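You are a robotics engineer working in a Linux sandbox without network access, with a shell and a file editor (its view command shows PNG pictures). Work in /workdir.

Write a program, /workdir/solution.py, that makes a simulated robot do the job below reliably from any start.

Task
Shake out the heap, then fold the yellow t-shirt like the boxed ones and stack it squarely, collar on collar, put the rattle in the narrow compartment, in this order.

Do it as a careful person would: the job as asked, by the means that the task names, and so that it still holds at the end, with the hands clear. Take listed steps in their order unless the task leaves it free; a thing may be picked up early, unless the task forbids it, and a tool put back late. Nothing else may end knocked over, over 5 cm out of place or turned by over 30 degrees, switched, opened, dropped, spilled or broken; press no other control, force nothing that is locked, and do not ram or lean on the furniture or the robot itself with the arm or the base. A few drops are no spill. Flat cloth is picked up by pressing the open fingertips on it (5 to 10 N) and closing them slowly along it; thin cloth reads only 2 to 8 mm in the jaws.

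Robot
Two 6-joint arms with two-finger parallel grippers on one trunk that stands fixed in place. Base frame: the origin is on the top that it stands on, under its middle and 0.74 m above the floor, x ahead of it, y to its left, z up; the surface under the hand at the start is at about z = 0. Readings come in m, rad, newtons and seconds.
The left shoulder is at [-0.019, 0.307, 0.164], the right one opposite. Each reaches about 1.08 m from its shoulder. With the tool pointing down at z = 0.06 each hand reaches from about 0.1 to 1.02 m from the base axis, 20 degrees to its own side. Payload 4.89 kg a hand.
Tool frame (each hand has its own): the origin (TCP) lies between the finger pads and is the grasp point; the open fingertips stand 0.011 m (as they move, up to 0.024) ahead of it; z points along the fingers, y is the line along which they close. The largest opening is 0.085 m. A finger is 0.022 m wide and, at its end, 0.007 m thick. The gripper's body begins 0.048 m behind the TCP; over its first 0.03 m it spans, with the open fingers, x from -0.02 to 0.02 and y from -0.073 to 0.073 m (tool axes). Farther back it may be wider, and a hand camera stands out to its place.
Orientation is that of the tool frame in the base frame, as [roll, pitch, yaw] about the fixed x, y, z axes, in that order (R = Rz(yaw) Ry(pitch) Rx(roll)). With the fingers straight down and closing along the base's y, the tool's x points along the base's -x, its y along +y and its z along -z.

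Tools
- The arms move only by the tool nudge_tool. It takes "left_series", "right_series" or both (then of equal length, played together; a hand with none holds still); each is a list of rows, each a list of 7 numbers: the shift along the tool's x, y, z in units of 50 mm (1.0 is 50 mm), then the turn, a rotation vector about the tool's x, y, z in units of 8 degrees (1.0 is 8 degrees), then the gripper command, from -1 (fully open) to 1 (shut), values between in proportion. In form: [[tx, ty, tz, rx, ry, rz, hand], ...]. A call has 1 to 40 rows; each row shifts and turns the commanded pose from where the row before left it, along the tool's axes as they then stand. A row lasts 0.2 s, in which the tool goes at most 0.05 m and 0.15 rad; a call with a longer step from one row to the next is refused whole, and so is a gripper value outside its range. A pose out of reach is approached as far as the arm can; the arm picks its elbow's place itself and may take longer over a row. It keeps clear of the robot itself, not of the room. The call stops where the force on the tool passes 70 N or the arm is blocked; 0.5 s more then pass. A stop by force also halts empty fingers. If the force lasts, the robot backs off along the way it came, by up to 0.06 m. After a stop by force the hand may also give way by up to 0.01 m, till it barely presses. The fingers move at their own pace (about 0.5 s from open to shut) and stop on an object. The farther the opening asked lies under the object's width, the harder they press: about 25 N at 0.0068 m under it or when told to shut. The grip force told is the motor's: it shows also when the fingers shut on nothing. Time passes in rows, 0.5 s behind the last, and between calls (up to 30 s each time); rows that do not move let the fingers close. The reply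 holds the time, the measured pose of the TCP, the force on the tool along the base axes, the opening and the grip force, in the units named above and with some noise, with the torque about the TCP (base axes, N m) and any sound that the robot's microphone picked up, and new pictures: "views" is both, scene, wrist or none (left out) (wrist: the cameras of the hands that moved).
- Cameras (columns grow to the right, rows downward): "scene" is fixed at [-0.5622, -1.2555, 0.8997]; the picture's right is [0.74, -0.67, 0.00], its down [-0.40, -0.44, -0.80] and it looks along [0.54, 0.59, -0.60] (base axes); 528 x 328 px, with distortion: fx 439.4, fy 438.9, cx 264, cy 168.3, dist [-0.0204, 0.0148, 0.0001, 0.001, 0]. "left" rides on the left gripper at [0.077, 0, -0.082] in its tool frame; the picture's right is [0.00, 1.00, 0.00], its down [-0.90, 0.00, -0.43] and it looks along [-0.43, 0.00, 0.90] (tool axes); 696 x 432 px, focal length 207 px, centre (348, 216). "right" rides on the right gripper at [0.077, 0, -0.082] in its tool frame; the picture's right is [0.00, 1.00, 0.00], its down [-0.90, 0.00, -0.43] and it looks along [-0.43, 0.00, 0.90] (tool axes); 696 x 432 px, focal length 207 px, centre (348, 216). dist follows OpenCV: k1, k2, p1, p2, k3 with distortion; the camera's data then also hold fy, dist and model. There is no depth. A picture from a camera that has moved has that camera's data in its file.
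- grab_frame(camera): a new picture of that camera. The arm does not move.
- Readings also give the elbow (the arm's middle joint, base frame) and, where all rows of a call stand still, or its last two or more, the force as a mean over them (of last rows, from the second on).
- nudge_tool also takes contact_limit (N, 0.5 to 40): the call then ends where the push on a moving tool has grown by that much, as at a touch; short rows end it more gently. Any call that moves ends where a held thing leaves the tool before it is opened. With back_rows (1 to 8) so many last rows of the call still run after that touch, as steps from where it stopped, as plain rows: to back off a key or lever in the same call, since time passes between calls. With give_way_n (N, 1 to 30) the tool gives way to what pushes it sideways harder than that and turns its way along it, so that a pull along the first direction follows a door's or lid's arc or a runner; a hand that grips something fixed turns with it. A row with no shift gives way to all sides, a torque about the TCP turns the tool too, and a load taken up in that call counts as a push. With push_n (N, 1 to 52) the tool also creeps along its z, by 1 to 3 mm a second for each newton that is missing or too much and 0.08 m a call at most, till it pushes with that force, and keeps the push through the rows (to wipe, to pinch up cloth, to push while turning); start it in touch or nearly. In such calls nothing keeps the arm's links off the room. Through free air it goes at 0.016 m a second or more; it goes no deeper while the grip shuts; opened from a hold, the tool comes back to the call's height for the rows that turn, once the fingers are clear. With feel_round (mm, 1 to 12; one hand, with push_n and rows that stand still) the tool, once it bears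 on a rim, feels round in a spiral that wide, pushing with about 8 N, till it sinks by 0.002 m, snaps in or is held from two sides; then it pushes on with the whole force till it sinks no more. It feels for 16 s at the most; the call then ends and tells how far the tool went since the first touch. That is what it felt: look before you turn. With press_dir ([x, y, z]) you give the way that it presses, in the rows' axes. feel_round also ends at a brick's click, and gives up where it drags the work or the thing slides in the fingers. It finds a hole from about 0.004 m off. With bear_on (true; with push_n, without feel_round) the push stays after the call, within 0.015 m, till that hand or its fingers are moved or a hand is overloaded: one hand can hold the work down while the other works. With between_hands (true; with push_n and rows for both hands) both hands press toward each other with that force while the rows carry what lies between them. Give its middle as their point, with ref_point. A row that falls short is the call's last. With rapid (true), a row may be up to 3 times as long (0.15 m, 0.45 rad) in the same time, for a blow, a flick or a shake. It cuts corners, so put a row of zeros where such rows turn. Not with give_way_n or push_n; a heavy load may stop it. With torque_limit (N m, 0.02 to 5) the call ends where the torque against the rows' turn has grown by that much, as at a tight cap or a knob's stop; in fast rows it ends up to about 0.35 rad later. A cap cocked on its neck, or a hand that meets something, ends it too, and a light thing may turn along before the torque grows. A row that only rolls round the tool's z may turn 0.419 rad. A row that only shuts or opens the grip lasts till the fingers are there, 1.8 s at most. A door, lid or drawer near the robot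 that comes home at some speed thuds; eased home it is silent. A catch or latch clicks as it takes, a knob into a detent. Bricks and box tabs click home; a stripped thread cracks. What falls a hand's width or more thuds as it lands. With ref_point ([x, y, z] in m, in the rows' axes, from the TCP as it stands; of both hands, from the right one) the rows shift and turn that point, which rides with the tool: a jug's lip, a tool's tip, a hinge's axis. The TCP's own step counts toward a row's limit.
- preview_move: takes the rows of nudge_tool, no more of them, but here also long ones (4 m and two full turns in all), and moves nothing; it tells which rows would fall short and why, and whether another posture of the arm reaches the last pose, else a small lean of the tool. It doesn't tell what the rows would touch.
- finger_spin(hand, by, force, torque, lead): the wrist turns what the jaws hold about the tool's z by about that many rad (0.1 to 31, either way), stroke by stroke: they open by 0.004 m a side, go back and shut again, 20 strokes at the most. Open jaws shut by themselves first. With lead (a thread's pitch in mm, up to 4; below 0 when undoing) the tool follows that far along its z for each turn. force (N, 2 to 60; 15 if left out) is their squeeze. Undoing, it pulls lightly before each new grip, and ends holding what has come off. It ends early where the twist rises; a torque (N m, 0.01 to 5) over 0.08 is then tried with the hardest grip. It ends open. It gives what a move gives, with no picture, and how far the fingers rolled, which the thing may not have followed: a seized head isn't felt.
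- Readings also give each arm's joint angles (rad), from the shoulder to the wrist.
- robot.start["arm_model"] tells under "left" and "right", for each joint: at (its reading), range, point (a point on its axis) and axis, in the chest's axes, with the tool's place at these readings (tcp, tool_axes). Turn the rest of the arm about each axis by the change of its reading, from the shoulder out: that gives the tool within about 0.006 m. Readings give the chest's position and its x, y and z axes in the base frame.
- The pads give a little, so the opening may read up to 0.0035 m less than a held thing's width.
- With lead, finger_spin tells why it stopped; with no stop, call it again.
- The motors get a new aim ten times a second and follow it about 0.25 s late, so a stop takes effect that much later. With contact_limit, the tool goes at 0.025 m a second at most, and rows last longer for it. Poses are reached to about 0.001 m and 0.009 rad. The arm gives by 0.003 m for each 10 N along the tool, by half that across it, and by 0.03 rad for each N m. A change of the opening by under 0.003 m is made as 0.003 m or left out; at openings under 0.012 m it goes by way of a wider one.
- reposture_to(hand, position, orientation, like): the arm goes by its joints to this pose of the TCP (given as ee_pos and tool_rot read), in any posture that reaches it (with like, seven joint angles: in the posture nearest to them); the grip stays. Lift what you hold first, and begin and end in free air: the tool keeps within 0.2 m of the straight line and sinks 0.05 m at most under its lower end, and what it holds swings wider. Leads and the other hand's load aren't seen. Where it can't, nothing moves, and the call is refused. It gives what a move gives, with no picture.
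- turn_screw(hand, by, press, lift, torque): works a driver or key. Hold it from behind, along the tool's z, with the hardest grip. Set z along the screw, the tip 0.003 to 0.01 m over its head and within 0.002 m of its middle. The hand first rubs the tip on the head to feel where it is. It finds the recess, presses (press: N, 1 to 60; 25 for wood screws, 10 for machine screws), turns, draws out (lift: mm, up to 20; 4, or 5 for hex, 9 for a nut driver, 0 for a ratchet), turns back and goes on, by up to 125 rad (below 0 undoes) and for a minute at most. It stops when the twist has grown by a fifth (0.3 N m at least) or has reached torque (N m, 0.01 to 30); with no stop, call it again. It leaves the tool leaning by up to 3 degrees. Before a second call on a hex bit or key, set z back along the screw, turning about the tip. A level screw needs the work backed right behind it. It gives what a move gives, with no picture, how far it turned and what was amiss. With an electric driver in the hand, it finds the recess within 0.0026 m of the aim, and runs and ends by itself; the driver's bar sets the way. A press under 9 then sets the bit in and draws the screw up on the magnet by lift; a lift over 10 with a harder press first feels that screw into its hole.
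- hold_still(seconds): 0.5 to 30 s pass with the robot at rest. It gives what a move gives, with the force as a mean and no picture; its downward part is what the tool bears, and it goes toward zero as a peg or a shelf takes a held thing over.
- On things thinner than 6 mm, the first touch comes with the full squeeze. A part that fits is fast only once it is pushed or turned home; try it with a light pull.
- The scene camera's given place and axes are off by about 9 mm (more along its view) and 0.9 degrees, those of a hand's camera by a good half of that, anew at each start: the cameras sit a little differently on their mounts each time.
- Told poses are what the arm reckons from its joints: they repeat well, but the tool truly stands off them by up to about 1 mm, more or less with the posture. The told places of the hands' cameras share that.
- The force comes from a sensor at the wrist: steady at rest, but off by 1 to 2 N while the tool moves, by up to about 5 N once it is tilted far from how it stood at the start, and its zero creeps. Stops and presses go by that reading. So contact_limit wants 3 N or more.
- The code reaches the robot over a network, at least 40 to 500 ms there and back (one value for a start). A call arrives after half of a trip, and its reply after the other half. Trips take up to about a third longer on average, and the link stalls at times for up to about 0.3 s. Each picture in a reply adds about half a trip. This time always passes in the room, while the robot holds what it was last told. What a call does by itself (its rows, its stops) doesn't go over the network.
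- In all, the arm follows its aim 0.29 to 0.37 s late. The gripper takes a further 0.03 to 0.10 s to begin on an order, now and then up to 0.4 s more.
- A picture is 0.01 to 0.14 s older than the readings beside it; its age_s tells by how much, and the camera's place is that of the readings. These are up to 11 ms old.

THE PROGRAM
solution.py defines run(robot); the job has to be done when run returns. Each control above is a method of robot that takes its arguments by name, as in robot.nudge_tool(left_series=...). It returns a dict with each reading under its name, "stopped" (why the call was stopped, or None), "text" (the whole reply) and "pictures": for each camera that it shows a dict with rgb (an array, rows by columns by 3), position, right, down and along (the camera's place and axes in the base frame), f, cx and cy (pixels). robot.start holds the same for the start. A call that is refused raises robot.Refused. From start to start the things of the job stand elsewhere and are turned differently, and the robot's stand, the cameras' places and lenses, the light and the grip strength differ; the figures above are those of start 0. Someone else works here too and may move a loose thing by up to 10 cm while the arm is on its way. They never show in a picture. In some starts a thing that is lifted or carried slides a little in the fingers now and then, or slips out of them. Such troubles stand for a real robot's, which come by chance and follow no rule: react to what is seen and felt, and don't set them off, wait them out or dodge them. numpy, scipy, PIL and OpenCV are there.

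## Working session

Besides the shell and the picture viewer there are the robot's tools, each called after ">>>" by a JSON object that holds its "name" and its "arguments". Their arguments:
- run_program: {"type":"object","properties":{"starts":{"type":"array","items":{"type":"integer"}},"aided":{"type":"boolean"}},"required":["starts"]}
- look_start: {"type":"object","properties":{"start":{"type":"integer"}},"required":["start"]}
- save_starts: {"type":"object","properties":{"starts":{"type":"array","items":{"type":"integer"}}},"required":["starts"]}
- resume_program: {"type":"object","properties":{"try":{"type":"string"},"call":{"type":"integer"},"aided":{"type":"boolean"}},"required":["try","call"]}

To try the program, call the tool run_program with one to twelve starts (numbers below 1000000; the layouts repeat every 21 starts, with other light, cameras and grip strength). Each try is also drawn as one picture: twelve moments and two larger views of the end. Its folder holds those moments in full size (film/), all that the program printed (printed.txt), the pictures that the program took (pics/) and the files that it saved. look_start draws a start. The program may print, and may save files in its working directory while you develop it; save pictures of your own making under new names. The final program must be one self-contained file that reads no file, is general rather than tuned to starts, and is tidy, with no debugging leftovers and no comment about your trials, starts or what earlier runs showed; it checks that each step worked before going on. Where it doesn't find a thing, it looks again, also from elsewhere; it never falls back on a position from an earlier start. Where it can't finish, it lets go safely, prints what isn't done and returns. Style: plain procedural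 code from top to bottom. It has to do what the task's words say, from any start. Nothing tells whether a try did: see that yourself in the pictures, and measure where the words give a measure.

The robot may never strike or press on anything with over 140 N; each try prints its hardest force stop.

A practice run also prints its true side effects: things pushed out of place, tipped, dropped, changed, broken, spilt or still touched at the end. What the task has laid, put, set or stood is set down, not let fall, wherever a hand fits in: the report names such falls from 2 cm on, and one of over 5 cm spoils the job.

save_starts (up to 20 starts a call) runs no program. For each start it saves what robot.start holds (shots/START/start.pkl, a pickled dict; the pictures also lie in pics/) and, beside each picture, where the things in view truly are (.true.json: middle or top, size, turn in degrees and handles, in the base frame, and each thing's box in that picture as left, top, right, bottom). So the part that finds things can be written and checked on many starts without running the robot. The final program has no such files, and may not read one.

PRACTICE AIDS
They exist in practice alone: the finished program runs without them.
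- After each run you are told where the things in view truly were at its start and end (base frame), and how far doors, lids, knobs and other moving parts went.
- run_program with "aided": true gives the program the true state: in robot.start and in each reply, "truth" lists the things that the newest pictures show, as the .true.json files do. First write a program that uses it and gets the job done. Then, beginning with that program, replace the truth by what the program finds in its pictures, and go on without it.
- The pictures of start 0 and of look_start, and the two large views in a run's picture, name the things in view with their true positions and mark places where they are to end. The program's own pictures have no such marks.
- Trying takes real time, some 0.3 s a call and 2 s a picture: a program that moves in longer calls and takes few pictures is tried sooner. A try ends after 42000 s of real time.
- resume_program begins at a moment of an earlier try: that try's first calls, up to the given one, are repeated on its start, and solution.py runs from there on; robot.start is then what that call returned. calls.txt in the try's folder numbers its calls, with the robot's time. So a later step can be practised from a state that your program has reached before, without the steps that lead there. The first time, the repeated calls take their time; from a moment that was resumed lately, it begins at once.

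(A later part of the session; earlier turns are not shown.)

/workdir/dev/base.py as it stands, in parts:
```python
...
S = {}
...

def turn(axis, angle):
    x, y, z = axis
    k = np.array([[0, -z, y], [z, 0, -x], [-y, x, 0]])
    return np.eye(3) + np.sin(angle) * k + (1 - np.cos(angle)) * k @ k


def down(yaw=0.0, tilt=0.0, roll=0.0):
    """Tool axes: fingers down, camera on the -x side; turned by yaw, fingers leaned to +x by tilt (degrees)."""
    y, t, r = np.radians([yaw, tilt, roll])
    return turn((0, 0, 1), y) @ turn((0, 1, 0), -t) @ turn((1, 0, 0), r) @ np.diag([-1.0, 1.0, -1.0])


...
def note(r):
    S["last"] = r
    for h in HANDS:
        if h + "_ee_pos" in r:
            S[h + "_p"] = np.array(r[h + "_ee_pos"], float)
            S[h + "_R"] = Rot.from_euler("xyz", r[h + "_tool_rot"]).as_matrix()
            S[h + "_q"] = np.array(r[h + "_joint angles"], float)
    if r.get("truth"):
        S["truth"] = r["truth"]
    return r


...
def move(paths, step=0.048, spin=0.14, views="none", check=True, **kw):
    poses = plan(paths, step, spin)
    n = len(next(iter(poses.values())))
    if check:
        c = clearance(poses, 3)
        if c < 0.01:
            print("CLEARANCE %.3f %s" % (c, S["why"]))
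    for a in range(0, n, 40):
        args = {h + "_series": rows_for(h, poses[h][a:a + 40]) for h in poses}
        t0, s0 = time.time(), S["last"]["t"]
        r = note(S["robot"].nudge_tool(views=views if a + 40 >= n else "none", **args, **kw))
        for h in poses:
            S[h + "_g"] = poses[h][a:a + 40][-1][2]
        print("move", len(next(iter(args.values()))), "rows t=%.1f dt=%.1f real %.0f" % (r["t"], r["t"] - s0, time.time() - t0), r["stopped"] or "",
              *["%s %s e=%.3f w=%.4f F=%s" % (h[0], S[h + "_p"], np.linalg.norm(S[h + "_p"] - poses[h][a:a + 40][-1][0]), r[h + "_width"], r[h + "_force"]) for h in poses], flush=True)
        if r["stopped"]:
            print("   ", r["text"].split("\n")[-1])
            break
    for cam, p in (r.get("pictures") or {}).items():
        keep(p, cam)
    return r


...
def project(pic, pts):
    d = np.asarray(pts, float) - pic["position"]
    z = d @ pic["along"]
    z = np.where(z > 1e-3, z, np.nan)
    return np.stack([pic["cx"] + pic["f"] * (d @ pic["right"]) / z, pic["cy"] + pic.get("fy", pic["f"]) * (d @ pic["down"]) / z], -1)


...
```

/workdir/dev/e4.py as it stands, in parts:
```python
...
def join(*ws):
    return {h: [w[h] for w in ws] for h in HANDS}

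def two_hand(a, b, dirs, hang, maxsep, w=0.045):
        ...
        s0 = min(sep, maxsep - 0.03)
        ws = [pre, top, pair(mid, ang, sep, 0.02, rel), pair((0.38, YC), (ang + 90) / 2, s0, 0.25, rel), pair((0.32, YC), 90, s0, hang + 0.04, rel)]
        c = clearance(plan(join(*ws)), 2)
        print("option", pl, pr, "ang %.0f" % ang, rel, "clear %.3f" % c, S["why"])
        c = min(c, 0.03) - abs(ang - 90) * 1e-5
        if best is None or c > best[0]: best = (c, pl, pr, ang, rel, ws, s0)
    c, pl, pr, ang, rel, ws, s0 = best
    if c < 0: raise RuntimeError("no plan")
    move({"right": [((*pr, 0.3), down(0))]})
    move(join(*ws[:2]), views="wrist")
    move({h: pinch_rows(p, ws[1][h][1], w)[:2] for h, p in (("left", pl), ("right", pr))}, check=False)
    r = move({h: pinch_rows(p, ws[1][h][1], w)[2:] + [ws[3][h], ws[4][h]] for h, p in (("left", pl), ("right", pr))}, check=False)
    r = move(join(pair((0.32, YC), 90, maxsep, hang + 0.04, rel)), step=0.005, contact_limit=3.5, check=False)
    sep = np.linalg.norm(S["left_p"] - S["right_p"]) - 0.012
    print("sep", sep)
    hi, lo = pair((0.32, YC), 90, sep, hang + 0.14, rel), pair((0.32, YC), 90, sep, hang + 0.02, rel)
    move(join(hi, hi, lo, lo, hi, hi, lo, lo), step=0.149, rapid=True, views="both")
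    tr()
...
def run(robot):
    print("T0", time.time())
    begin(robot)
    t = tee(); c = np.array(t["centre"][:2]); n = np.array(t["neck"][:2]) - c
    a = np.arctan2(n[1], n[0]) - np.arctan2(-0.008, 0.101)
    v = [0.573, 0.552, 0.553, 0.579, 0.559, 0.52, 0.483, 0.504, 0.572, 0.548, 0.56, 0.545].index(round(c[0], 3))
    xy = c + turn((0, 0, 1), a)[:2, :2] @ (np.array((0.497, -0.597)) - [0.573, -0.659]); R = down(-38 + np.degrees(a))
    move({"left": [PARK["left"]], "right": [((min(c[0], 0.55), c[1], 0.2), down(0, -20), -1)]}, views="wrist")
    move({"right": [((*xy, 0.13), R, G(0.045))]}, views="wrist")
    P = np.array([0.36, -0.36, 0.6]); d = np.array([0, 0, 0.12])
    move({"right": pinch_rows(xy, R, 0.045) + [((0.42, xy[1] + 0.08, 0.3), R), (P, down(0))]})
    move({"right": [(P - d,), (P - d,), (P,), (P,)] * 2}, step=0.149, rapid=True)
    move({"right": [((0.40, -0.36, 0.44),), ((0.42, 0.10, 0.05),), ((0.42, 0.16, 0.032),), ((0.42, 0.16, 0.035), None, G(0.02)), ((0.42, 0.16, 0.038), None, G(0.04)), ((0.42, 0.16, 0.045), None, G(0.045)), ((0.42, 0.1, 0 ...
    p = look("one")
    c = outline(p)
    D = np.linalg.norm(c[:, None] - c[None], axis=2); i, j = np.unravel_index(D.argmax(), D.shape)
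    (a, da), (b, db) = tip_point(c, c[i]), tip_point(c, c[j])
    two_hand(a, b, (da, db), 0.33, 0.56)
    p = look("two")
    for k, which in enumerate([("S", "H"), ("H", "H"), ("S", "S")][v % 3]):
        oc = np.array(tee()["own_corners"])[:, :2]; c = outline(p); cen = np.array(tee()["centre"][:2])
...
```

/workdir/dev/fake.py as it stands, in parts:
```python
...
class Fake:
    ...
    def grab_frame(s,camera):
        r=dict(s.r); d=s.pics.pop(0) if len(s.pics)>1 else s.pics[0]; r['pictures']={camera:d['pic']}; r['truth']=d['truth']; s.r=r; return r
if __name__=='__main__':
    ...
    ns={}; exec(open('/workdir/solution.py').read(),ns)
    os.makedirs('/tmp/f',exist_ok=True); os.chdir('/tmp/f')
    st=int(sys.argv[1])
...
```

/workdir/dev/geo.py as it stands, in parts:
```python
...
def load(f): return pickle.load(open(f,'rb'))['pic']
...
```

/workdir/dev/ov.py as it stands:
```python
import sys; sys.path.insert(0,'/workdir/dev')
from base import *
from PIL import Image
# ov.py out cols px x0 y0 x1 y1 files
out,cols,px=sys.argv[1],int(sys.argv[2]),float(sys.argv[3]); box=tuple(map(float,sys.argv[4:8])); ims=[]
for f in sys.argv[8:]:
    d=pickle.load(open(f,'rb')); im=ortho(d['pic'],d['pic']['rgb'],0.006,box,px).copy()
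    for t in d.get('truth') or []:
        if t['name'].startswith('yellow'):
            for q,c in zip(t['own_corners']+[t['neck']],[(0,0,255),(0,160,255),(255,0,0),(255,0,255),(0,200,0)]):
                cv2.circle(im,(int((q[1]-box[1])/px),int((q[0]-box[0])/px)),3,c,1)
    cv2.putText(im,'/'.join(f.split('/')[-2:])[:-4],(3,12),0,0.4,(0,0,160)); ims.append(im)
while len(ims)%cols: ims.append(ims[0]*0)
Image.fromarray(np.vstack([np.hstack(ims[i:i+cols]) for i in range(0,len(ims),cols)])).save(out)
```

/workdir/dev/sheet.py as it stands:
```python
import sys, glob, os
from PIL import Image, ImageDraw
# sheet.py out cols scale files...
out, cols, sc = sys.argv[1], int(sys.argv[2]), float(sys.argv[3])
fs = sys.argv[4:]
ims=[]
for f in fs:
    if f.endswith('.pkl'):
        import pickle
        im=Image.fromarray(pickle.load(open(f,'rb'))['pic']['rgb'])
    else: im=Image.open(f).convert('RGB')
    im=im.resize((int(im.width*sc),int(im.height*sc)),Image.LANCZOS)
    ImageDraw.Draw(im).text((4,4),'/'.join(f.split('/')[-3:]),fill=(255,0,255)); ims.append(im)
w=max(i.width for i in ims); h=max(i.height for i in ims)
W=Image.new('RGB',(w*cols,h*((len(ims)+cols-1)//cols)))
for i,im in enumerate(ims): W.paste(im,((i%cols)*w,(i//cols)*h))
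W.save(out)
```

View /workdir/v/a.png

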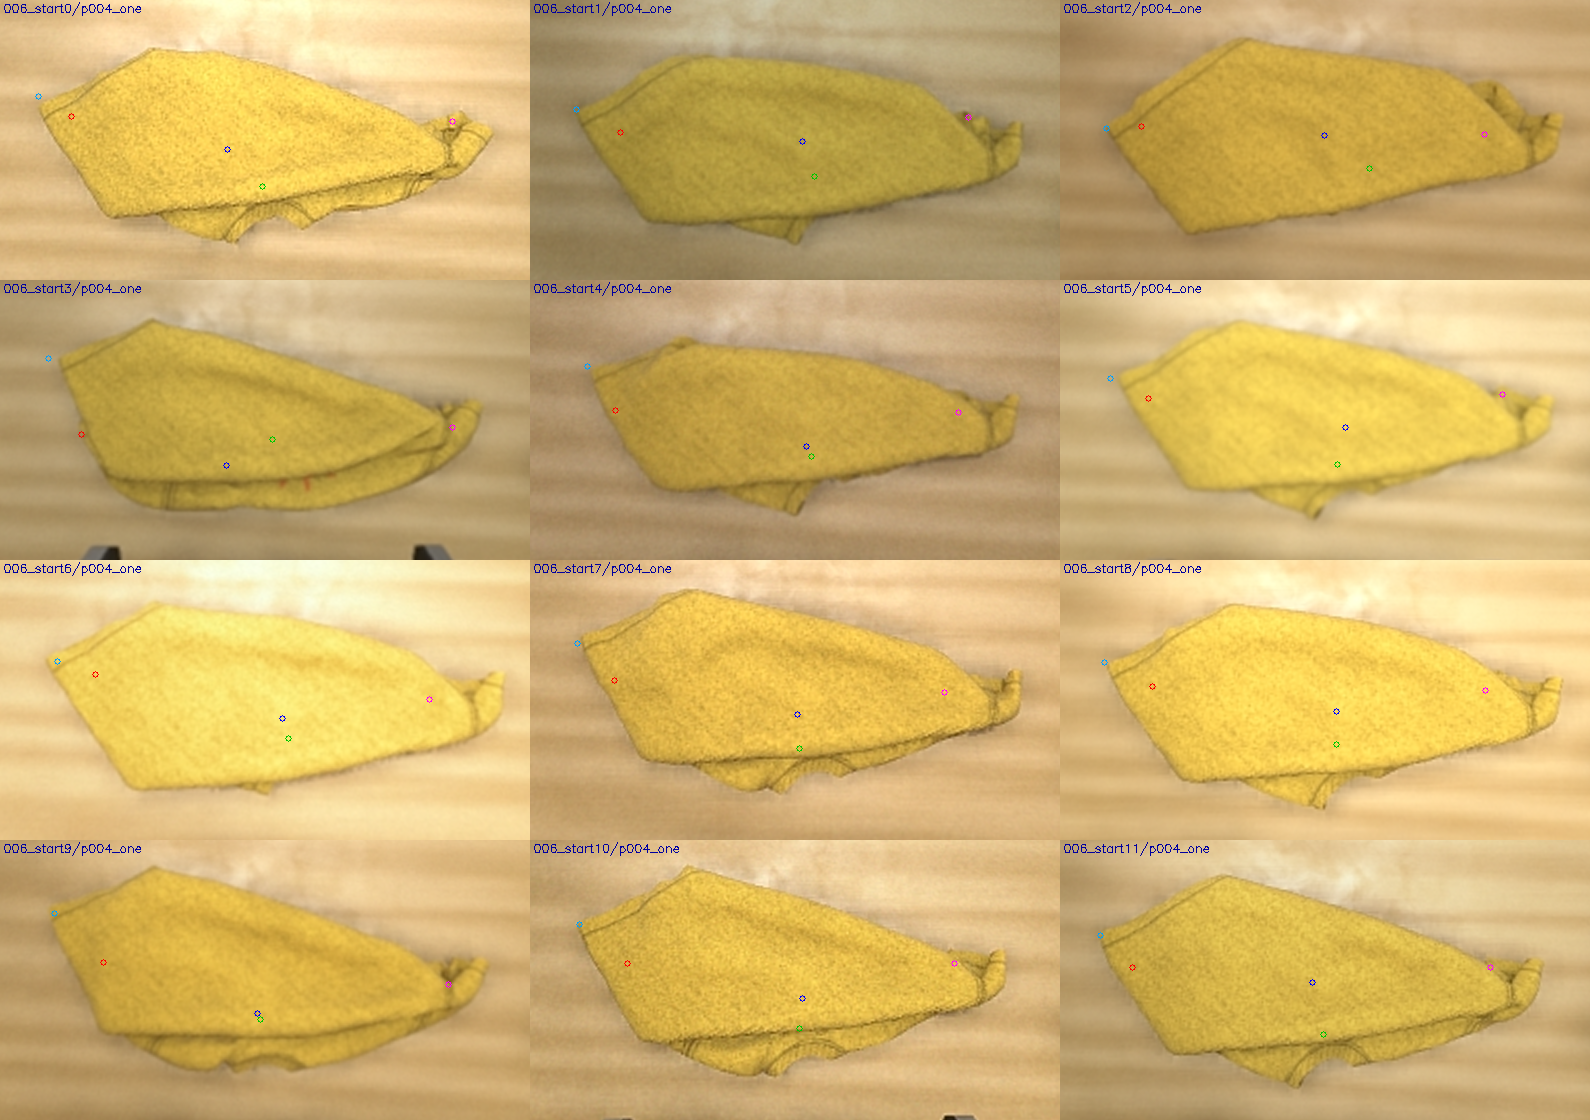

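```bash
cd /workdir; python3 - <<'EOF'
s=open('dev/base.py').read()
s=s.replace('S["last"]["t"]','S["t"]').replace('''    S["last"] = r
''','''    S["last"] = r
    S["t"] = r.get("t", S.get("t", 0))
''')
s=s.replace('''def turn(axis''','''def print(*a, flush=True):
    with open("log.txt", "a") as f:
        f.write(" ".join(str(x) for x in a) + "\\n")


def turn(axis''',1)
open('dev/base.py','w').write(s)
s=open('dev/e4.py').read()
s=s.replace('''    move({"right": [(P - d,), (P - d,), (P,), (P,)] * 2}, step=0.149, rapid=True)
''','').replace('P = np.array([0.36, -0.36, 0.6])','P = np.array([0.40, -0.36, 0.47])')
s=s.replace('''[((0.40, -0.36, 0.44),), ((0.42, 0.10''','''[((0.42, 0.10''')
s=s.replace('''    move({"right": [((*pr, 0.3), down(0))]})
    move(join(*ws[:2]), views="wrist")''','''    move({"right": [((*pr, 0.25), down(0))]})
    move(join(*ws[:2]), views="wrist")''')
open('dev/e4.py','w').write(s)
s=open('dev/fake.py').read()
s=s.replace("r['truth']=d['truth']; s.r=r; return r","r['truth']=d['truth']; return {k:r[k] for k in ('pictures','truth','text','stopped')}")
s=s.replace("os.chdir('/tmp/f')","os.chdir('/tmp/f'); os.system('rm -f /tmp/f/*')")
open('dev/fake.py','w').write(s)
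EOF
cat dev/base.py dev/e4.py > solution.py; python3 dev/fake.py 0 runs/006_start0/p004_one.pkl; egrep "CLEAR|option|T1" /tmp/f/log.txt | cut -c1-170
```

```text
option [0.43 0.15] [ 0.405 -0.26 ] ang 87 {'left': -76.29082004239308, 'right': 77.95039997054246} clear 0.027 room left row 22
option [0.426 0.126] [ 0.407 -0.249] ang 87 {'left': -12.57891393338025, 'right': 86.40789675255559} clear 0.029 room left row 23
option [ 0.439 -0.093] [ 0.399 -0.257] ang 76 {'left': -55.47236280316625, 'right': 89.8484057888727} clear 0.045 arms row 9
T1 1798642129.3526418
```

>>> {"name": "run_program", "arguments": {"starts": [0,1,2,3,4,5], "aided": true}}

```text
start 0: the program crashed; ended at 44 s after 15 calls; force stops 0; side effects: none; picture: runs/007_start0/film.png
truly, at the start (base frame, m): yellow t-shirt middle [0.573, -0.659, 0.028], its own corners (two of the hem, then the upper outer ends) [[0.508, -0.649, 0.002], [0.547, -0.732, 0.002], [0.581, -0.755, 0.001], [0.519, -0.583, 0.001]], the middle of its top edge [0.674, -0.667, 0.002], 20% lying open; rattle middle [0.109, -0.004, 0.016], turned -118.0 degrees; narrow compartment top [0.045, -0.776, 0.004], turned -90.0 degrees
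truly, at the end (base frame, m): yellow t-shirt middle [0.555, -0.078, 0.006], its own corners (two of the hem, then the upper outer ends) [[0.476, -0.095, 0.013], [0.628, -0.33, 0.014], [0.353, -0.175, 0.008], [0.673, 0.135, 0.003]], the middle of its top edge [0.45, 0.058, 0.005], 64% lying open; rattle middle [0.109, -0.004, 0.016], turned -118.0 degrees; narrow compartment top [0.045, -0.776, 0.004], turned -90.0 degrees
truly, parts that move: light switch rocker turns from -7 (shut) to 7 (open) degrees: 7 at the start, 7 to 7 on the way, 7 at the end
Traceback (most recent call last):
  File "solution.py", line 361, in run
    two_hand(g[0][0], g[1][0], (g[0][1], g[1][1]), 0.36 if which == "S" else 0.40, 0.54 if which == "S" else 0.36)
    ~~~~~~~~^^^^^^^^^^^^^^^^^^^^^^^^^^^^^^^^^^^^^^^^^^^^^^^^^^^^^^^^^^^^^^^^^^^^^^^^^^^^^^^^^^^^^^^^^^^^^^^^^^^^^^
  File "solution.py", line 312, in two_hand
    if c < 0: raise RuntimeError("no plan")
              ^^^^^^^^^^^^^^^^^^^^^^^^^^^^^
RuntimeError: no plan

start 1: the program ran to its end; ended at 132 s after 37 calls; force stops 8, the hardest at 73 N; side effects: none; picture: runs/007_start1/film.png
truly, at the start (base frame, m): yellow t-shirt middle [0.552, -0.71, 0.028], its own corners (two of the hem, then the upper outer ends) [[0.496, -0.676, 0.002], [0.5, -0.767, 0.002], [0.522, -0.802, 0.001], [0.532, -0.619, 0.001]], the middle of its top edge [0.642, -0.757, 0.002], 20% lying open; rattle middle [0.03, 0.112, 0.016], turned -144.0 degrees; narrow compartment top [0.007, -0.677, 0.004], turned -100.0 degrees; folded red t-shirt middle [0.177, -0.708, 0.035], turned -99.0 degrees
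truly, at the end (base frame, m): yellow t-shirt middle [0.578, -0.009, 0.007], its own corners (two of the hem, then the upper outer ends) [[0.479, -0.019, 0.018], [0.655, -0.267, 0.011], [0.381, -0.126, 0.008], [0.685, 0.158, 0.016]], the middle of its top edge [0.471, 0.117, 0.002], 61% lying open; rattle middle [0.03, 0.112, 0.016], turned -144.0 degrees; narrow compartment top [0.007, -0.677, 0.004], turned -100.0 degrees
truly, parts that move: light switch rocker turns from -7 (shut) to 7 (open) degrees: 7 at the start, 7 to 7 on the way, 7 at the end

start 2: the program ran to its end; ended at 88 s after 33 calls; force stops 0; side effects: none; picture: runs/007_start2/film.png
truly, at the start (base frame, m): yellow t-shirt middle [0.553, -0.654, 0.028], its own corners (two of the hem, then the upper outer ends) [[0.49, -0.635, 0.002], [0.519, -0.723, 0.002], [0.549, -0.75, 0.001], [0.51, -0.571, 0.001]], the middle of its top edge [0.653, -0.674, 0.002], 20% lying open; rattle middle [0.047, 0.137, 0.016], turned -155.0 degrees; narrow compartment top [0.067, -0.681, 0.004], turned -91.0 degrees; folded red t-shirt middle [0.24, -0.688, 0.035], turned -91.0 degrees; folded green t-shirt middle [0.247, -0.688, 0.014], turned -92.0 degrees; keepsake box middle [0.205, -0.685, 0.015], turned -91.0 degrees
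truly, at the end (base frame, m): yellow t-shirt middle [0.526, 0.009, 0.007], its own corners (two of the hem, then the upper outer ends) [[0.317, 0.142, 0.002], [0.343, -0.167, 0.002], [0.665, -0.195, 0.016], [0.653, 0.183, 0.011]], the middle of its top edge [0.553, 0.026, 0.008], 70% lying open; rattle middle [0.047, 0.137, 0.016], turned -155.0 degrees; narrow compartment top [0.067, -0.681, 0.004], turned -91.0 degrees

start 3: the program ran to its end; ended at 93 s after 33 calls; force stops 0; side effects: none; picture: runs/007_start3/film.png
truly, at the start (base frame, m): yellow t-shirt middle [0.579, -0.75, 0.028], its own corners (two of the hem, then the upper outer ends) [[0.513, -0.755, 0.002], [0.571, -0.827, 0.002], [0.608, -0.842, 0.001], [0.509, -0.688, 0.001]], the middle of its top edge [0.679, -0.735, 0.002], 21% lying open; rattle middle [0.102, 0.063, 0.016], turned -127.0 degrees; narrow compartment top [0.071, -0.673, 0.004], turned -109.0 degrees; folded red t-shirt middle [0.233, -0.732, 0.035], turned -109.0 degrees; folded green t-shirt middle [0.239, -0.732, 0.014], turned -110.0 degrees; keepsake box middle [0.201, -0.718, 0.015], turned -109.0 degrees
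truly, at the end (base frame, m): yellow t-shirt middle [0.467, -0.044, 0.005], its own corners (two of the hem, then the upper outer ends) [[0.624, 0.109, 0.018], [0.621, -0.197, 0.026], [0.329, -0.202, 0.014], [0.35, 0.117, 0.018]], the middle of its top edge [0.273, -0.045, 0.002], 79% lying open; rattle middle [0.102, 0.063, 0.016], turned -127.0 degrees; narrow compartment top [0.071, -0.673, 0.004], turned -109.0 degrees

start 4: the program ran to its end; ended at 99 s after 33 calls; force stops 0; side effects: none; picture: runs/007_start4/film.png
truly, at the start (base frame, m): yellow t-shirt middle [0.559, -0.668, 0.028], its own corners (two of the hem, then the upper outer ends) [[0.5, -0.64, 0.002], [0.513, -0.731, 0.002], [0.54, -0.763, 0.001], [0.529, -0.58, 0.001]], the middle of its top edge [0.654, -0.704, 0.002], 20% lying open; rattle middle [0.108, -0.035, 0.016], turned -104.0 degrees; narrow compartment top [0.046, -0.728, 0.004], turned -101.0 degrees
truly, at the end (base frame, m): yellow t-shirt middle [0.542, 0.032, 0.013], its own corners (two of the hem, then the upper outer ends) [[0.667, 0.092, 0.023], [0.663, -0.19, 0.009], [0.478, 0.071, 0.025], [0.384, 0.09, 0.001]], the middle of its top edge [0.503, 0.093, 0.02], 36% lying open; rattle middle [0.108, -0.035, 0.016], turned -104.0 degrees; narrow compartment top [0.046, -0.728, 0.004], turned -101.0 degrees
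truly, parts that move: light switch rocker turns from -7 (shut) to 7 (open) degrees: 7 at the start, 7 to 7 on the way, 7 at the end

start 5: the program ran to its end; ended at 97 s after 33 calls; force stops 0; side effects: none; picture: runs/007_start5/film.png
truly, at the start (base frame, m): yellow t-shirt middle [0.52, -0.647, 0.028], its own corners (two of the hem, then the upper outer ends) [[0.456, -0.633, 0.002], [0.489, -0.718, 0.002], [0.521, -0.744, 0.001], [0.472, -0.567, 0.001]], the middle of its top edge [0.621, -0.663, 0.002], 21% lying open; rattle middle [0.059, 0.137, 0.016], turned -73.0 degrees; narrow compartment top [0.077, -0.684, 0.004], turned -86.0 degrees; folded red t-shirt middle [0.25, -0.673, 0.035], turned -85.0 degrees; folded green t-shirt middle [0.259, -0.668, 0.014], turned -86.0 degrees; keepsake box middle [0.214, -0.674, 0.015], turned -86.0 degrees
truly, at the end (base frame, m): yellow t-shirt middle [0.586, 0.008, 0.009], its own corners (two of the hem, then the upper outer ends) [[0.614, 0.198, 0.01], [0.398, -0.002, 0.011], [0.62, -0.252, 0.014], [0.64, 0.197, 0.024]], the middle of its top edge [0.567, -0.009, 0.021], 46% lying open; rattle middle [0.059, 0.137, 0.016], turned -73.0 degrees; narrow compartment top [0.077, -0.684, 0.004], turned -86.0 degrees
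```

```bash
cd /workdir; python3 dev/ov.py v/a.png 3 0.00125 0.2 -0.38 0.74 0.28 runs/007_start{0,1,2,3,4,5}/p*_two.pkl;  python3 dev/ov.py v/b.png 3 0.00125 0.2 -0.38 0.74 0.28 runs/007_start{2,3,4,5}/p*_k?.pkl; grep -v TRUTH runs/007_start3/log.txt | cut -c1-190; grep -v TRUTH runs/007_start1/log.txt | cut -c1-190 | sed -n 14,30p; tail -3 runs/007_start0/log.txt
```

```text
T0 1798642161.4233
move 8 rows t=2.5 dt=2.5 real 9  l [0.42 0.28 0.25] e=0.001 w=0.0851 F=[0.7, 0.0, -0.5] r [ 0.55  -0.751  0.2  ] e=0.001 w=0.0851 F=[-0.5, 0.3, -1.1]
move 4 rows t=4.4 dt=1.9 real 6  r [ 0.49  -0.706  0.13 ] e=0.001 w=0.0456 F=[-0.8, -0.1, -0.3]
move 23 rows t=10.6 dt=6.2 real 175  r [ 0.399 -0.361  0.47 ] e=0.001 w=0.0036 F=[-1.0, 0.6, -0.9]
move 22 rows t=15.8 dt=5.2 real 125  r [0.419 0.099 0.2  ] e=0.002 w=0.0448 F=[-0.6, 0.1, -1.0] l [0.421 0.38  0.25 ] e=0.001 w=0.0851 F=[0.4, -0.1, -0.2]
move 5 rows t=17.7 dt=1.9 real 4  l [0.42 0.28 0.25] e=0.000 w=0.0851 F=[0.3, 0.2, -0.6] r [ 0.471 -0.049  0.33 ] e=0.002 w=0.0851 F=[-0.4, 1.0, -0.7]
option [0.426 0.137] [ 0.355 -0.223] ang 79 {'left': -68.61757464480814, 'right': 62.136043110435054} clear 0.028 room left row 21
move 5 rows t=20.2 dt=2.5 real 4  r [ 0.355 -0.223  0.249] e=0.001 w=0.0851 F=[-0.3, -0.1, -0.5]
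move 9 rows t=22.8 dt=2.6 real 7  l [0.427 0.136 0.14 ] e=0.001 w=0.0456 F=[0.4, 0.5, -0.6] r [ 0.355 -0.223  0.14 ] e=0.000 w=0.0448 F=[-0.9, 0.4, 0.2]
move 4 rows t=24.7 dt=1.9 real 16  l [0.428 0.138 0.024] e=0.004 w=0.0459 F=[0.0, 0.6, 6.1] r [ 0.356 -0.223  0.024] e=0.003 w=0.0448 F=[-1.3, -0.1, 3.7]
move 14 rows t=29.2 dt=4.5 real 143  l [0.324 0.132 0.367] e=0.005 w=0.0067 F=[0.5, 0.0, -0.6] r [ 0.32  -0.233  0.368] e=0.002 w=0.0028 F=[-0.2, -0.1, -0.6]
move 20 rows t=31.9 dt=2.7 real 80 stopped in row 10 (left hand): the force on the tool changed by as much as was asked; the commanded pose now lies on the row's line, as far along as the to
    stopped in row 10 (left hand): the force on the tool changed by as much as was asked; the commanded pose now lies on the row's line, as far along as the tool got
sep 0.4270046013426283
move 8 rows t=34.4 dt=2.5 real 69  l [0.319 0.164 0.35 ] e=0.001 w=0.0067 F=[0.5, -0.8, -0.5] r [ 0.32  -0.263  0.35 ] e=0.000 w=0.0028 F=[-0.7, 2.1, -0.1]
move 23 rows t=40.2 dt=5.8 real 128  l [0.6   0.165 0.161] e=0.001 w=0.0456 F=[0.8, 0.4, -0.6] r [ 0.599 -0.263  0.16 ] e=0.001 w=0.0451 F=[-0.4, 0.0, -0.6]
move 8 rows t=43.5 dt=3.3 real 11  l [0.42  0.279 0.252] e=0.002 w=0.0456 F=[0.6, -0.1, -0.4] r [ 0.471 -0.049  0.329] e=0.002 w=0.0848 F=[-0.9, 0.3, -1.0]
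S [(array([ 0.388, -0.12 ]), 34.45735503948327), (array([0.636, 0.151]), -114.70823233200596)]
option [0.636 0.151] [ 0.388 -0.12 ] ang 48 {'left': -72.2128064893478, 'right': 76.95278088214144} clear 0.029 room left row 9
move 3 rows t=45.4 dt=1.9 real 4  r [ 0.388 -0.118  0.25 ] e=0.001 w=0.0848 F=[0.2, 0.3, -0.1]
move 14 rows t=49.1 dt=3.7 real 10  l [0.636 0.149 0.141] e=0.002 w=0.0456 F=[0.5, 0.5, -0.3] r [ 0.388 -0.12   0.14 ] e=0.001 w=0.0456 F=[-1.0, -0.1, -0.2]
move 4 rows t=51.6 dt=2.5 real 32  l [0.637 0.151 0.026] e=0.005 w=0.0428 F=[0.4, -0.9, 9.9] r [ 0.388 -0.12   0.024] e=0.003 w=0.0456 F=[-1.2, -1.0, 7.0]
move 17 rows t=55.8 dt=4.2 real 120  l [0.321 0.133 0.398] e=0.002 w=0.0064 F=[0.3, -0.2, -0.8] r [ 0.319 -0.235  0.397] e=0.003 w=0.0031 F=[-0.9, 0.4, -0.8]
move 18 rows t=58.0 dt=2.2 real 54 stopped in row 7 (left hand): the force on the tool changed by as much as was asked; the commanded pose now lies on the row's line, as far along as the too
    stopped in row 7 (left hand): the force on the tool changed by as much as was asked; the commanded pose now lies on the row's line, as far along as the tool got
sep 0.40060264177535265
move 8 rows t=60.5 dt=2.5 real 64  l [0.32 0.15 0.38] e=0.000 w=0.0064 F=[0.2, -0.9, -0.8] r [ 0.319 -0.251  0.38 ] e=0.001 w=0.0031 F=[-0.5, 1.6, -1.1]
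move 24 rows t=66.7 dt=6.2 real 122  l [0.599 0.152 0.159] e=0.003 w=0.0448 F=[0.0, 0.0, -0.5] r [ 0.599 -0.251  0.159] e=0.001 w=0.0448 F=[-0.7, 0.0, -0.7]
move 10 rows t=69.5 dt=2.8 real 7  l [0.42  0.279 0.249] e=0.001 w=0.0448 F=[0.9, -0.1, -0.5] r [ 0.471 -0.049  0.331] e=0.002 w=0.0848 F=[-0.3, 0.5, -0.1]
H [(array([0.384, 0.128]), -47.36057824634913), (array([ 0.37, -0.14]), 50.88186381680489)]
option [0.384 0.128] [ 0.37 -0.14] ang 87 {'left': -44.211655471505736, 'right': 54.03078659164828} clear 0.044 room left row 21
move 4 rows t=71.8 dt=2.3 real 3  r [ 0.37  -0.141  0.249] e=0.002 w=0.0848 F=[-0.5, 0.6, 0.4]
move 8 rows t=74.2 dt=2.4 real 6  l [0.384 0.128 0.14 ] e=0.001 w=0.0448 F=[0.6, 0.0, -0.5] r [ 0.369 -0.14   0.14 ] e=0.000 w=0.0448 F=[-1.0, 0.2, 0.1]
move 4 rows t=76.1 dt=1.9 real 10  l [0.384 0.128 0.024] e=0.003 w=0.0456 F=[0.0, 0.6, 8.5] r [ 0.37  -0.139  0.024] e=0.003 w=0.0451 F=[-1.6, -1.1, 8.3]
move 16 rows t=80.1 dt=4.0 real 76  l [0.32  0.083 0.438] e=0.003 w=0.0036 F=[0.6, -1.5, -0.9] r [ 0.318 -0.185  0.438] e=0.003 w=0.0031 F=[-1.0, 0.8, -0.9]
move 10 rows t=81.7 dt=1.6 real 27 stopped in row 4 (right hand): the force on the tool changed by as much as was asked; the commanded pose now lies on the row's line, as far along as the to
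    stopped in row 4 (right hand): the force on the tool changed by as much as was asked; the commanded pose now lies on the row's line, as far along as the tool got
sep 0.265603980519012
move 8 rows t=84.2 dt=2.5 real 48  l [0.32  0.083 0.421] e=0.001 w=0.0036 F=[0.1, -1.3, -0.9] r [ 0.32  -0.184  0.42 ] e=0.001 w=0.0031 F=[-0.8, 1.6, -0.6]
move 24 rows t=90.3 dt=6.1 real 146  l [0.599 0.085 0.16 ] e=0.002 w=0.0448 F=[0.4, 0.7, -0.7] r [ 0.599 -0.182  0.159] e=0.002 w=0.0448 F=[-0.9, 0.3, 0.5]
move 7 rows t=92.7 dt=2.4 real 9  l [0.42  0.279 0.25 ] e=0.001 w=0.0451 F=[0.3, 0.3, -0.5] r [ 0.47  -0.05   0.331] e=0.001 w=0.0851 F=[-0.4, 0.1, -1.2]
T1 1798643682.098221
sep 0.4464001854275367
move 8 rows t=36.2 dt=2.6 real 76  l [0.32  0.173 0.351] e=0.001 w=0.0044 F=[0.0, -1.7, -0.1] r [ 0.321 -0.274  0.351] e=0.001 w=0.0032 F=[-0.3, 1.9, 0.4]
move 23 rows t=42.4 dt=6.2 real 154  l [0.599 0.172 0.159] e=0.002 w=0.0452 F=[0.1, -0.6, -0.2] r [ 0.6   -0.273  0.159] e=0.001 w=0.0456 F=[-0.4, -0.1, 0.0]
move 9 rows t=45.2 dt=2.8 real 11  l [0.42 0.28 0.25] e=0.000 w=0.0452 F=[0.1, 0.1, -0.5] r [ 0.47  -0.05   0.331] e=0.001 w=0.0848 F=[-0.3, -0.1, -0.3]
H [(array([ 0.475, -0.022]), 7.873938131725629), (array([ 0.641, -0.266]), 105.65051543961822)]
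option [ 0.475 -0.022] [ 0.641 -0.266] ang 124 {'left': -26.354607708076344, 'right': 71.42196959981624} clear 0.024 room right row 11
move 6 rows t=48.1 dt=2.9 real 6  r [ 0.642 -0.265  0.247] e=0.003 w=0.0848 F=[-0.1, 0.2, 0.2]
move 14 rows t=51.8 dt=3.7 real 16 stopped in row 14 (right hand): the force on the tool passed its limit at 70 N (the readings are from after the stop); the commanded pose is now the measur
    stopped in row 14 (right hand): the force on the tool passed its limit at 70 N (the readings are from after the stop); the commanded pose is now the measured one
move 5 rows t=53.7 dt=1.9 real 5 stopped in row 3 (right hand): the force on the tool passed its limit at 70 N (the readings are from after the stop); the commanded pose is now the measured 
    stopped in row 3 (right hand): the force on the tool passed its limit at 70 N (the readings are from after the stop); the commanded pose is now the measured one
move 19 rows t=55.0 dt=1.3 real 4 stopped in row 2 (right hand): the force on the tool passed its limit at 70 N (the readings are from after the stop); the commanded pose is now the measured
    stopped in row 2 (right hand): the force on the tool passed its limit at 70 N (the readings are from after the stop); the commanded pose is now the measured one
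move 40 rows t=64.1 dt=9.1 real 28  l [0.407 0.044 0.25 ] e=0.001 w=0.0000 F=[0.0, -0.2, -0.3] r [ 0.5   -0.252  0.254] e=0.001 w=0.0000 F=[0.1, 0.3, -0.3]
move 40 rows t=73.1 dt=9.0 real 28  l [0.341 0.11  0.395] e=0.002 w=0.0000 F=[0.2, -0.7, -0.1] r [ 0.36  -0.236  0.398] e=0.001 w=0.0000 F=[-0.3, 0.5, 0.0]
move 12 rows t=76.6 dt=3.5 real 12  l [0.32 0.13 0.44] e=0.000 w=0.0000 F=[-0.3, 0.1, 0.4] r [ 0.32  -0.229  0.44 ] e=0.001 w=0.0000 F=[-0.1, 0.1, 0.0]
sep 0.3470006824506048
   TRUTH {'centre': [0.555, -0.078, 0.006], 'top_z': 0.033, 'own_corners': [[0.476, -0.095, 0.013], [0.628, -0.33, 0.014], [0.353, -0.175, 0.008], [0.673, 0.135, 0.003]], 'lies_open': 0.64, 'neck': [0.45, 0.058, 0.005]}
S [(array([ 0.385, -0.167]), 19.789520808844884), (array([0.67 , 0.109]), -113.812018379282)]
option [0.67  0.109] [ 0.385 -0.167] ang 44 {'left': -67.98210708205107, 'right': 65.6194321060758} clear -0.004 room left row 11
```

View /workdir/v/a.png

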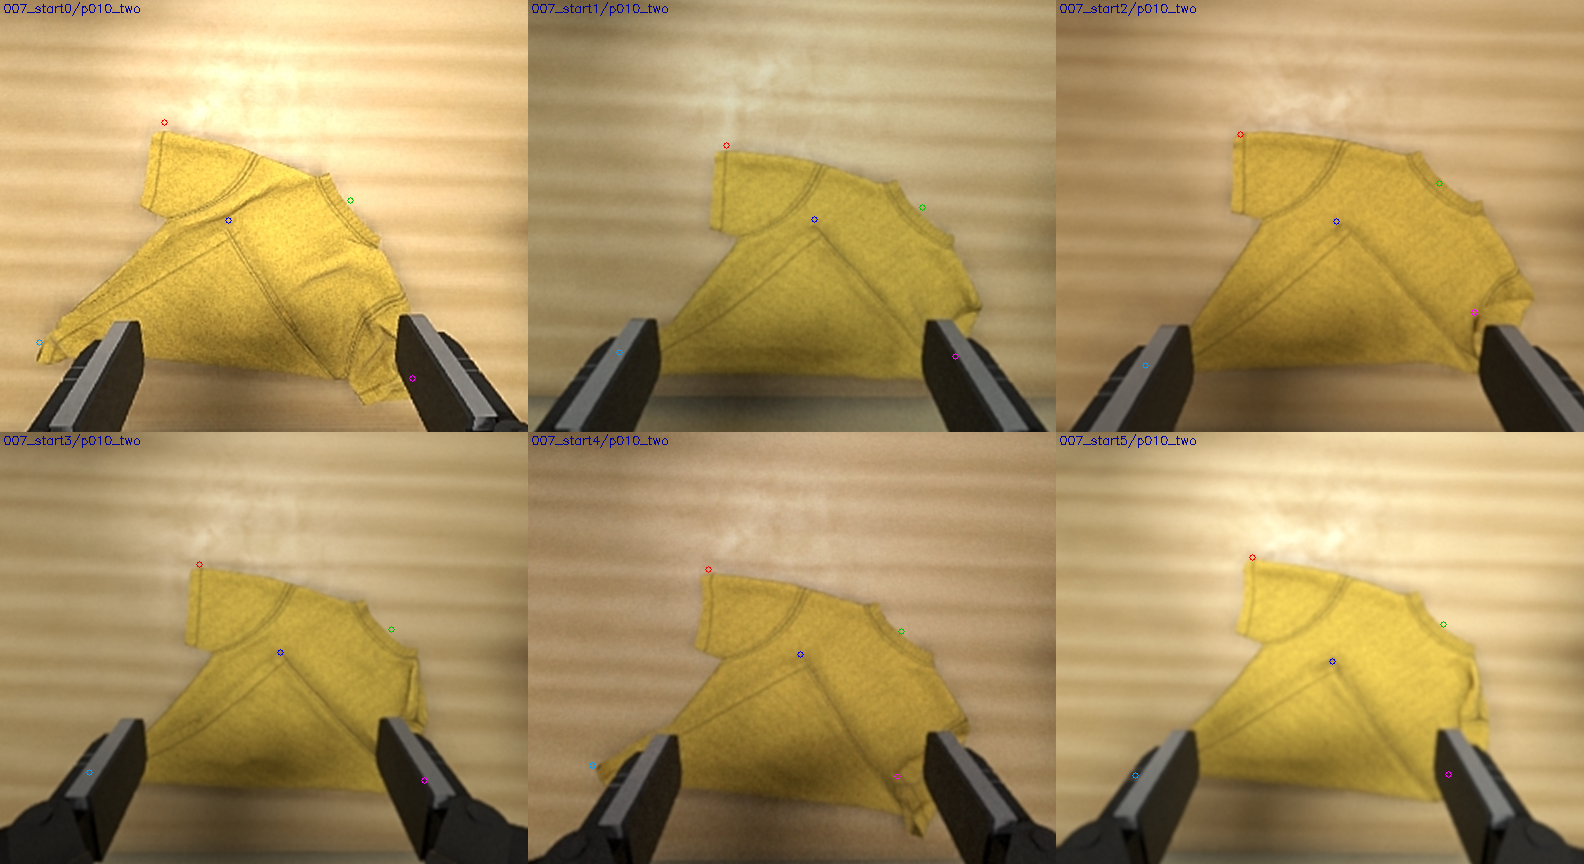

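View /workdir/v/b.png

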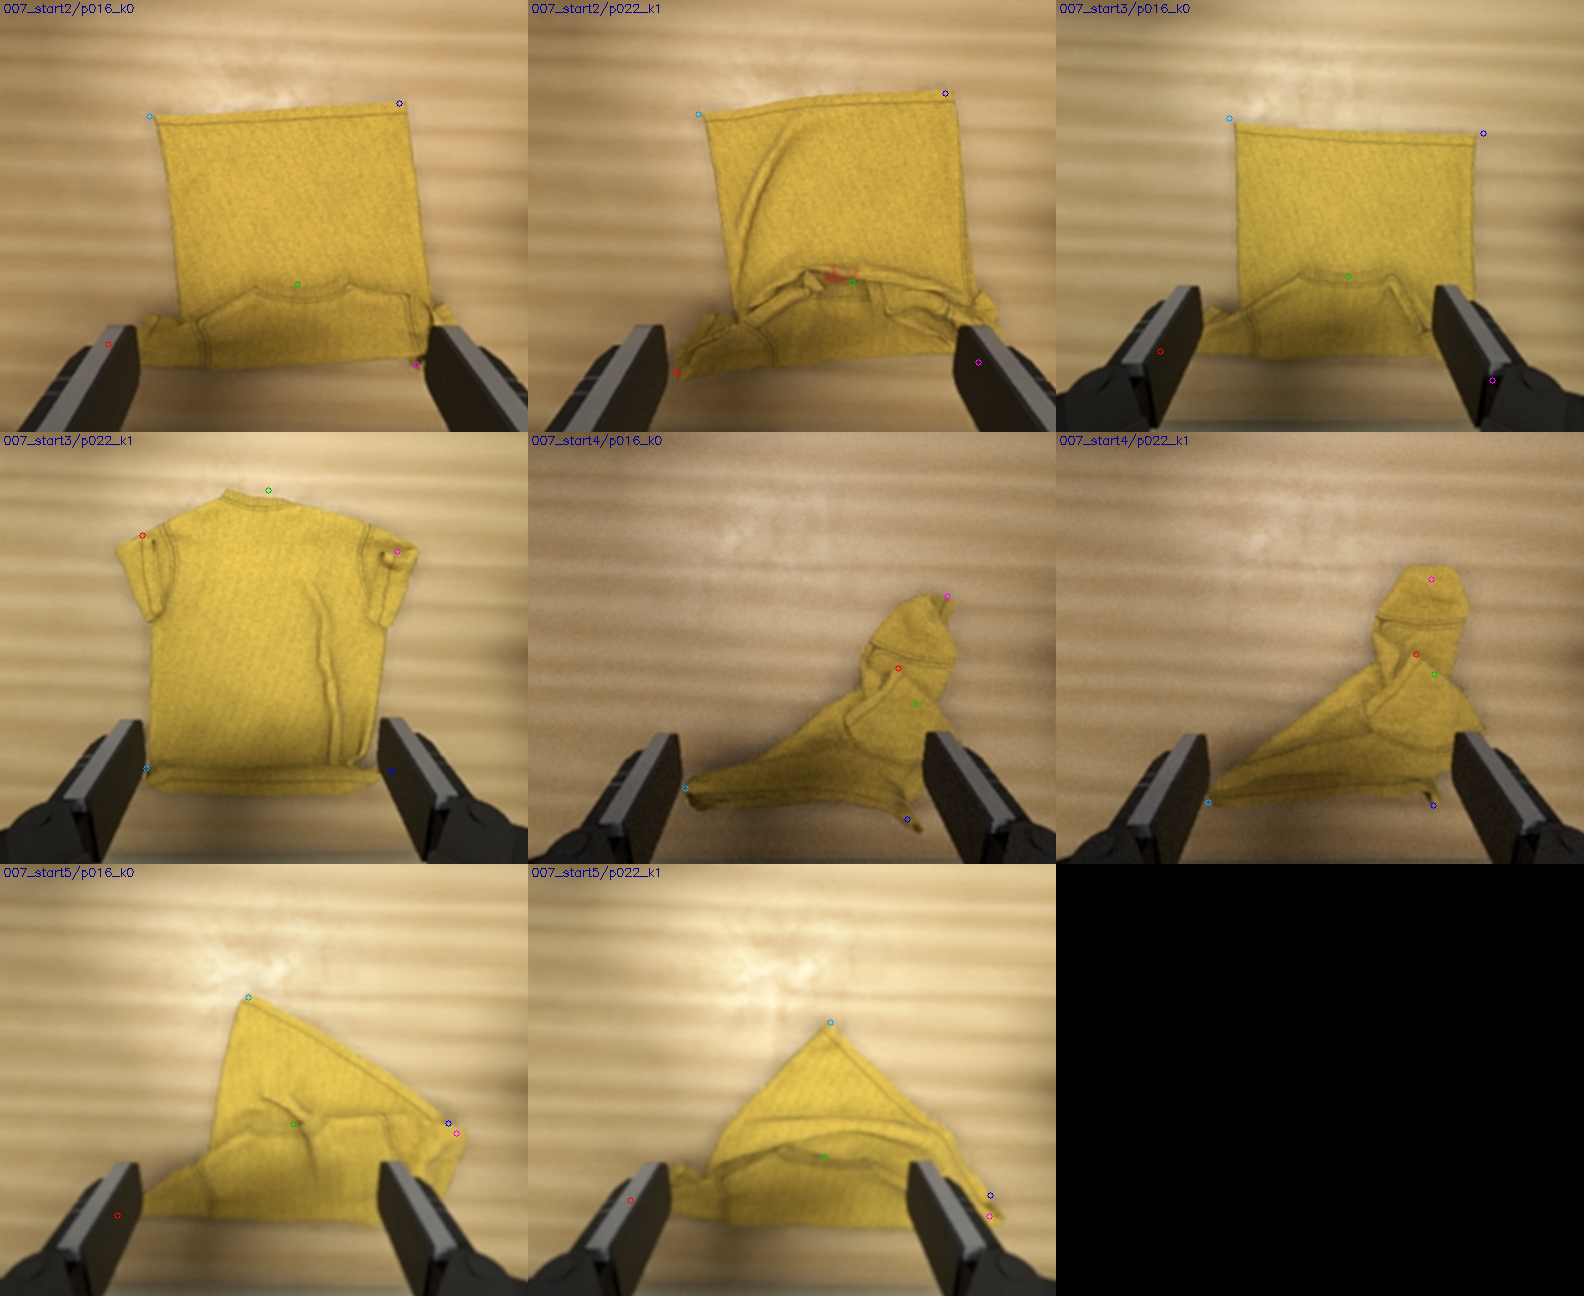

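```bash
cd /workdir; grep -A1 "t=51.8" runs/007_start1/log.txt | cut -c150-500 | head -1; ls runs/007_start1/; python3 - <<'EOF'
import pickle, numpy as np, cv2, sys
from PIL import Image
sys.path.insert(0,'dev')
from base import *
ims=[]
for s,h in ((0,'left'),(3,'right'),(6,'right'),(10,'left'),(15,'right'),(17,'left')):
    p=pickle.load(open(f'shots/{s}/start.pkl','rb'))['pictures'][h]
    im=cv2.resize(p['rgb'][225:385,195:505],None,fx=2.5,fy=2.5,interpolation=cv2.INTER_CUBIC)
    im=(255*(im/255.)**0.7).astype(np.uint8)
    d=pickle.load(open(f'shots/{s}/start.pkl','rb')); R=Rot.from_euler('xyz',d[h+'_tool_rot']).as_matrix()
    cam=dict(position=np.array([.077,0,-.082]),right=np.array([0,1,0.]),down=np.array([-.9028,0,-.43]),along=np.array([-.43,0,.9028]),f=207.4,cx=348,cy=216)
    for u,v in project(cam,[(x,y,z) for x in (-.011,.011) for y in (-.0426,.0426) for z in (0.011,-0.0265)]):
        cv2.circle(im,(int((u-195)*2.5),int((v-225)*2.5)),3,(255,0,0),1)
    ims.append(im)
Image.fromarray(np.vstack([np.hstack(ims[i:i+2]) for i in (0,2,4)])).save('v/a.png')
d=pickle.load(open('runs/007_start1/p012_right.pkl','rb')) if 0 else None
EOF
python3 dev/sheet.py v/b.png 2 1 runs/007_start1/p01[12]*.pkl runs/007_start3/p02[01]*.pkl
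```

```text
op); the commanded pose is now the measured one l [ 0.475 -0.021  0.141] e=0.002 w=0.0452 F=[0.1, -0.1, -0.1] r [ 0.639 -0.269  0.142] e=0.004 w=0.0500 F=[0.0, 0.0, 0.2]
calls.txt
film
film.png
log.txt
p001_right.pkl
p002_left.pkl
p003_right.pkl
p004_one.pkl
p005_right.pkl
p006_left.pkl
p007_scene.pkl
p008_right.pkl
p009_left.pkl
p010_two.pkl
p011_right.pkl
p012_left.pkl
p013_scene.pkl
p014_right.pkl
p015_left.pkl
p016_k0.pkl
p017_right.pkl
p018_left.pkl
p019_scene.pkl
p020_right.pkl
p021_left.pkl
p022_k1.pkl
pics
printed.txt
solution.py
```

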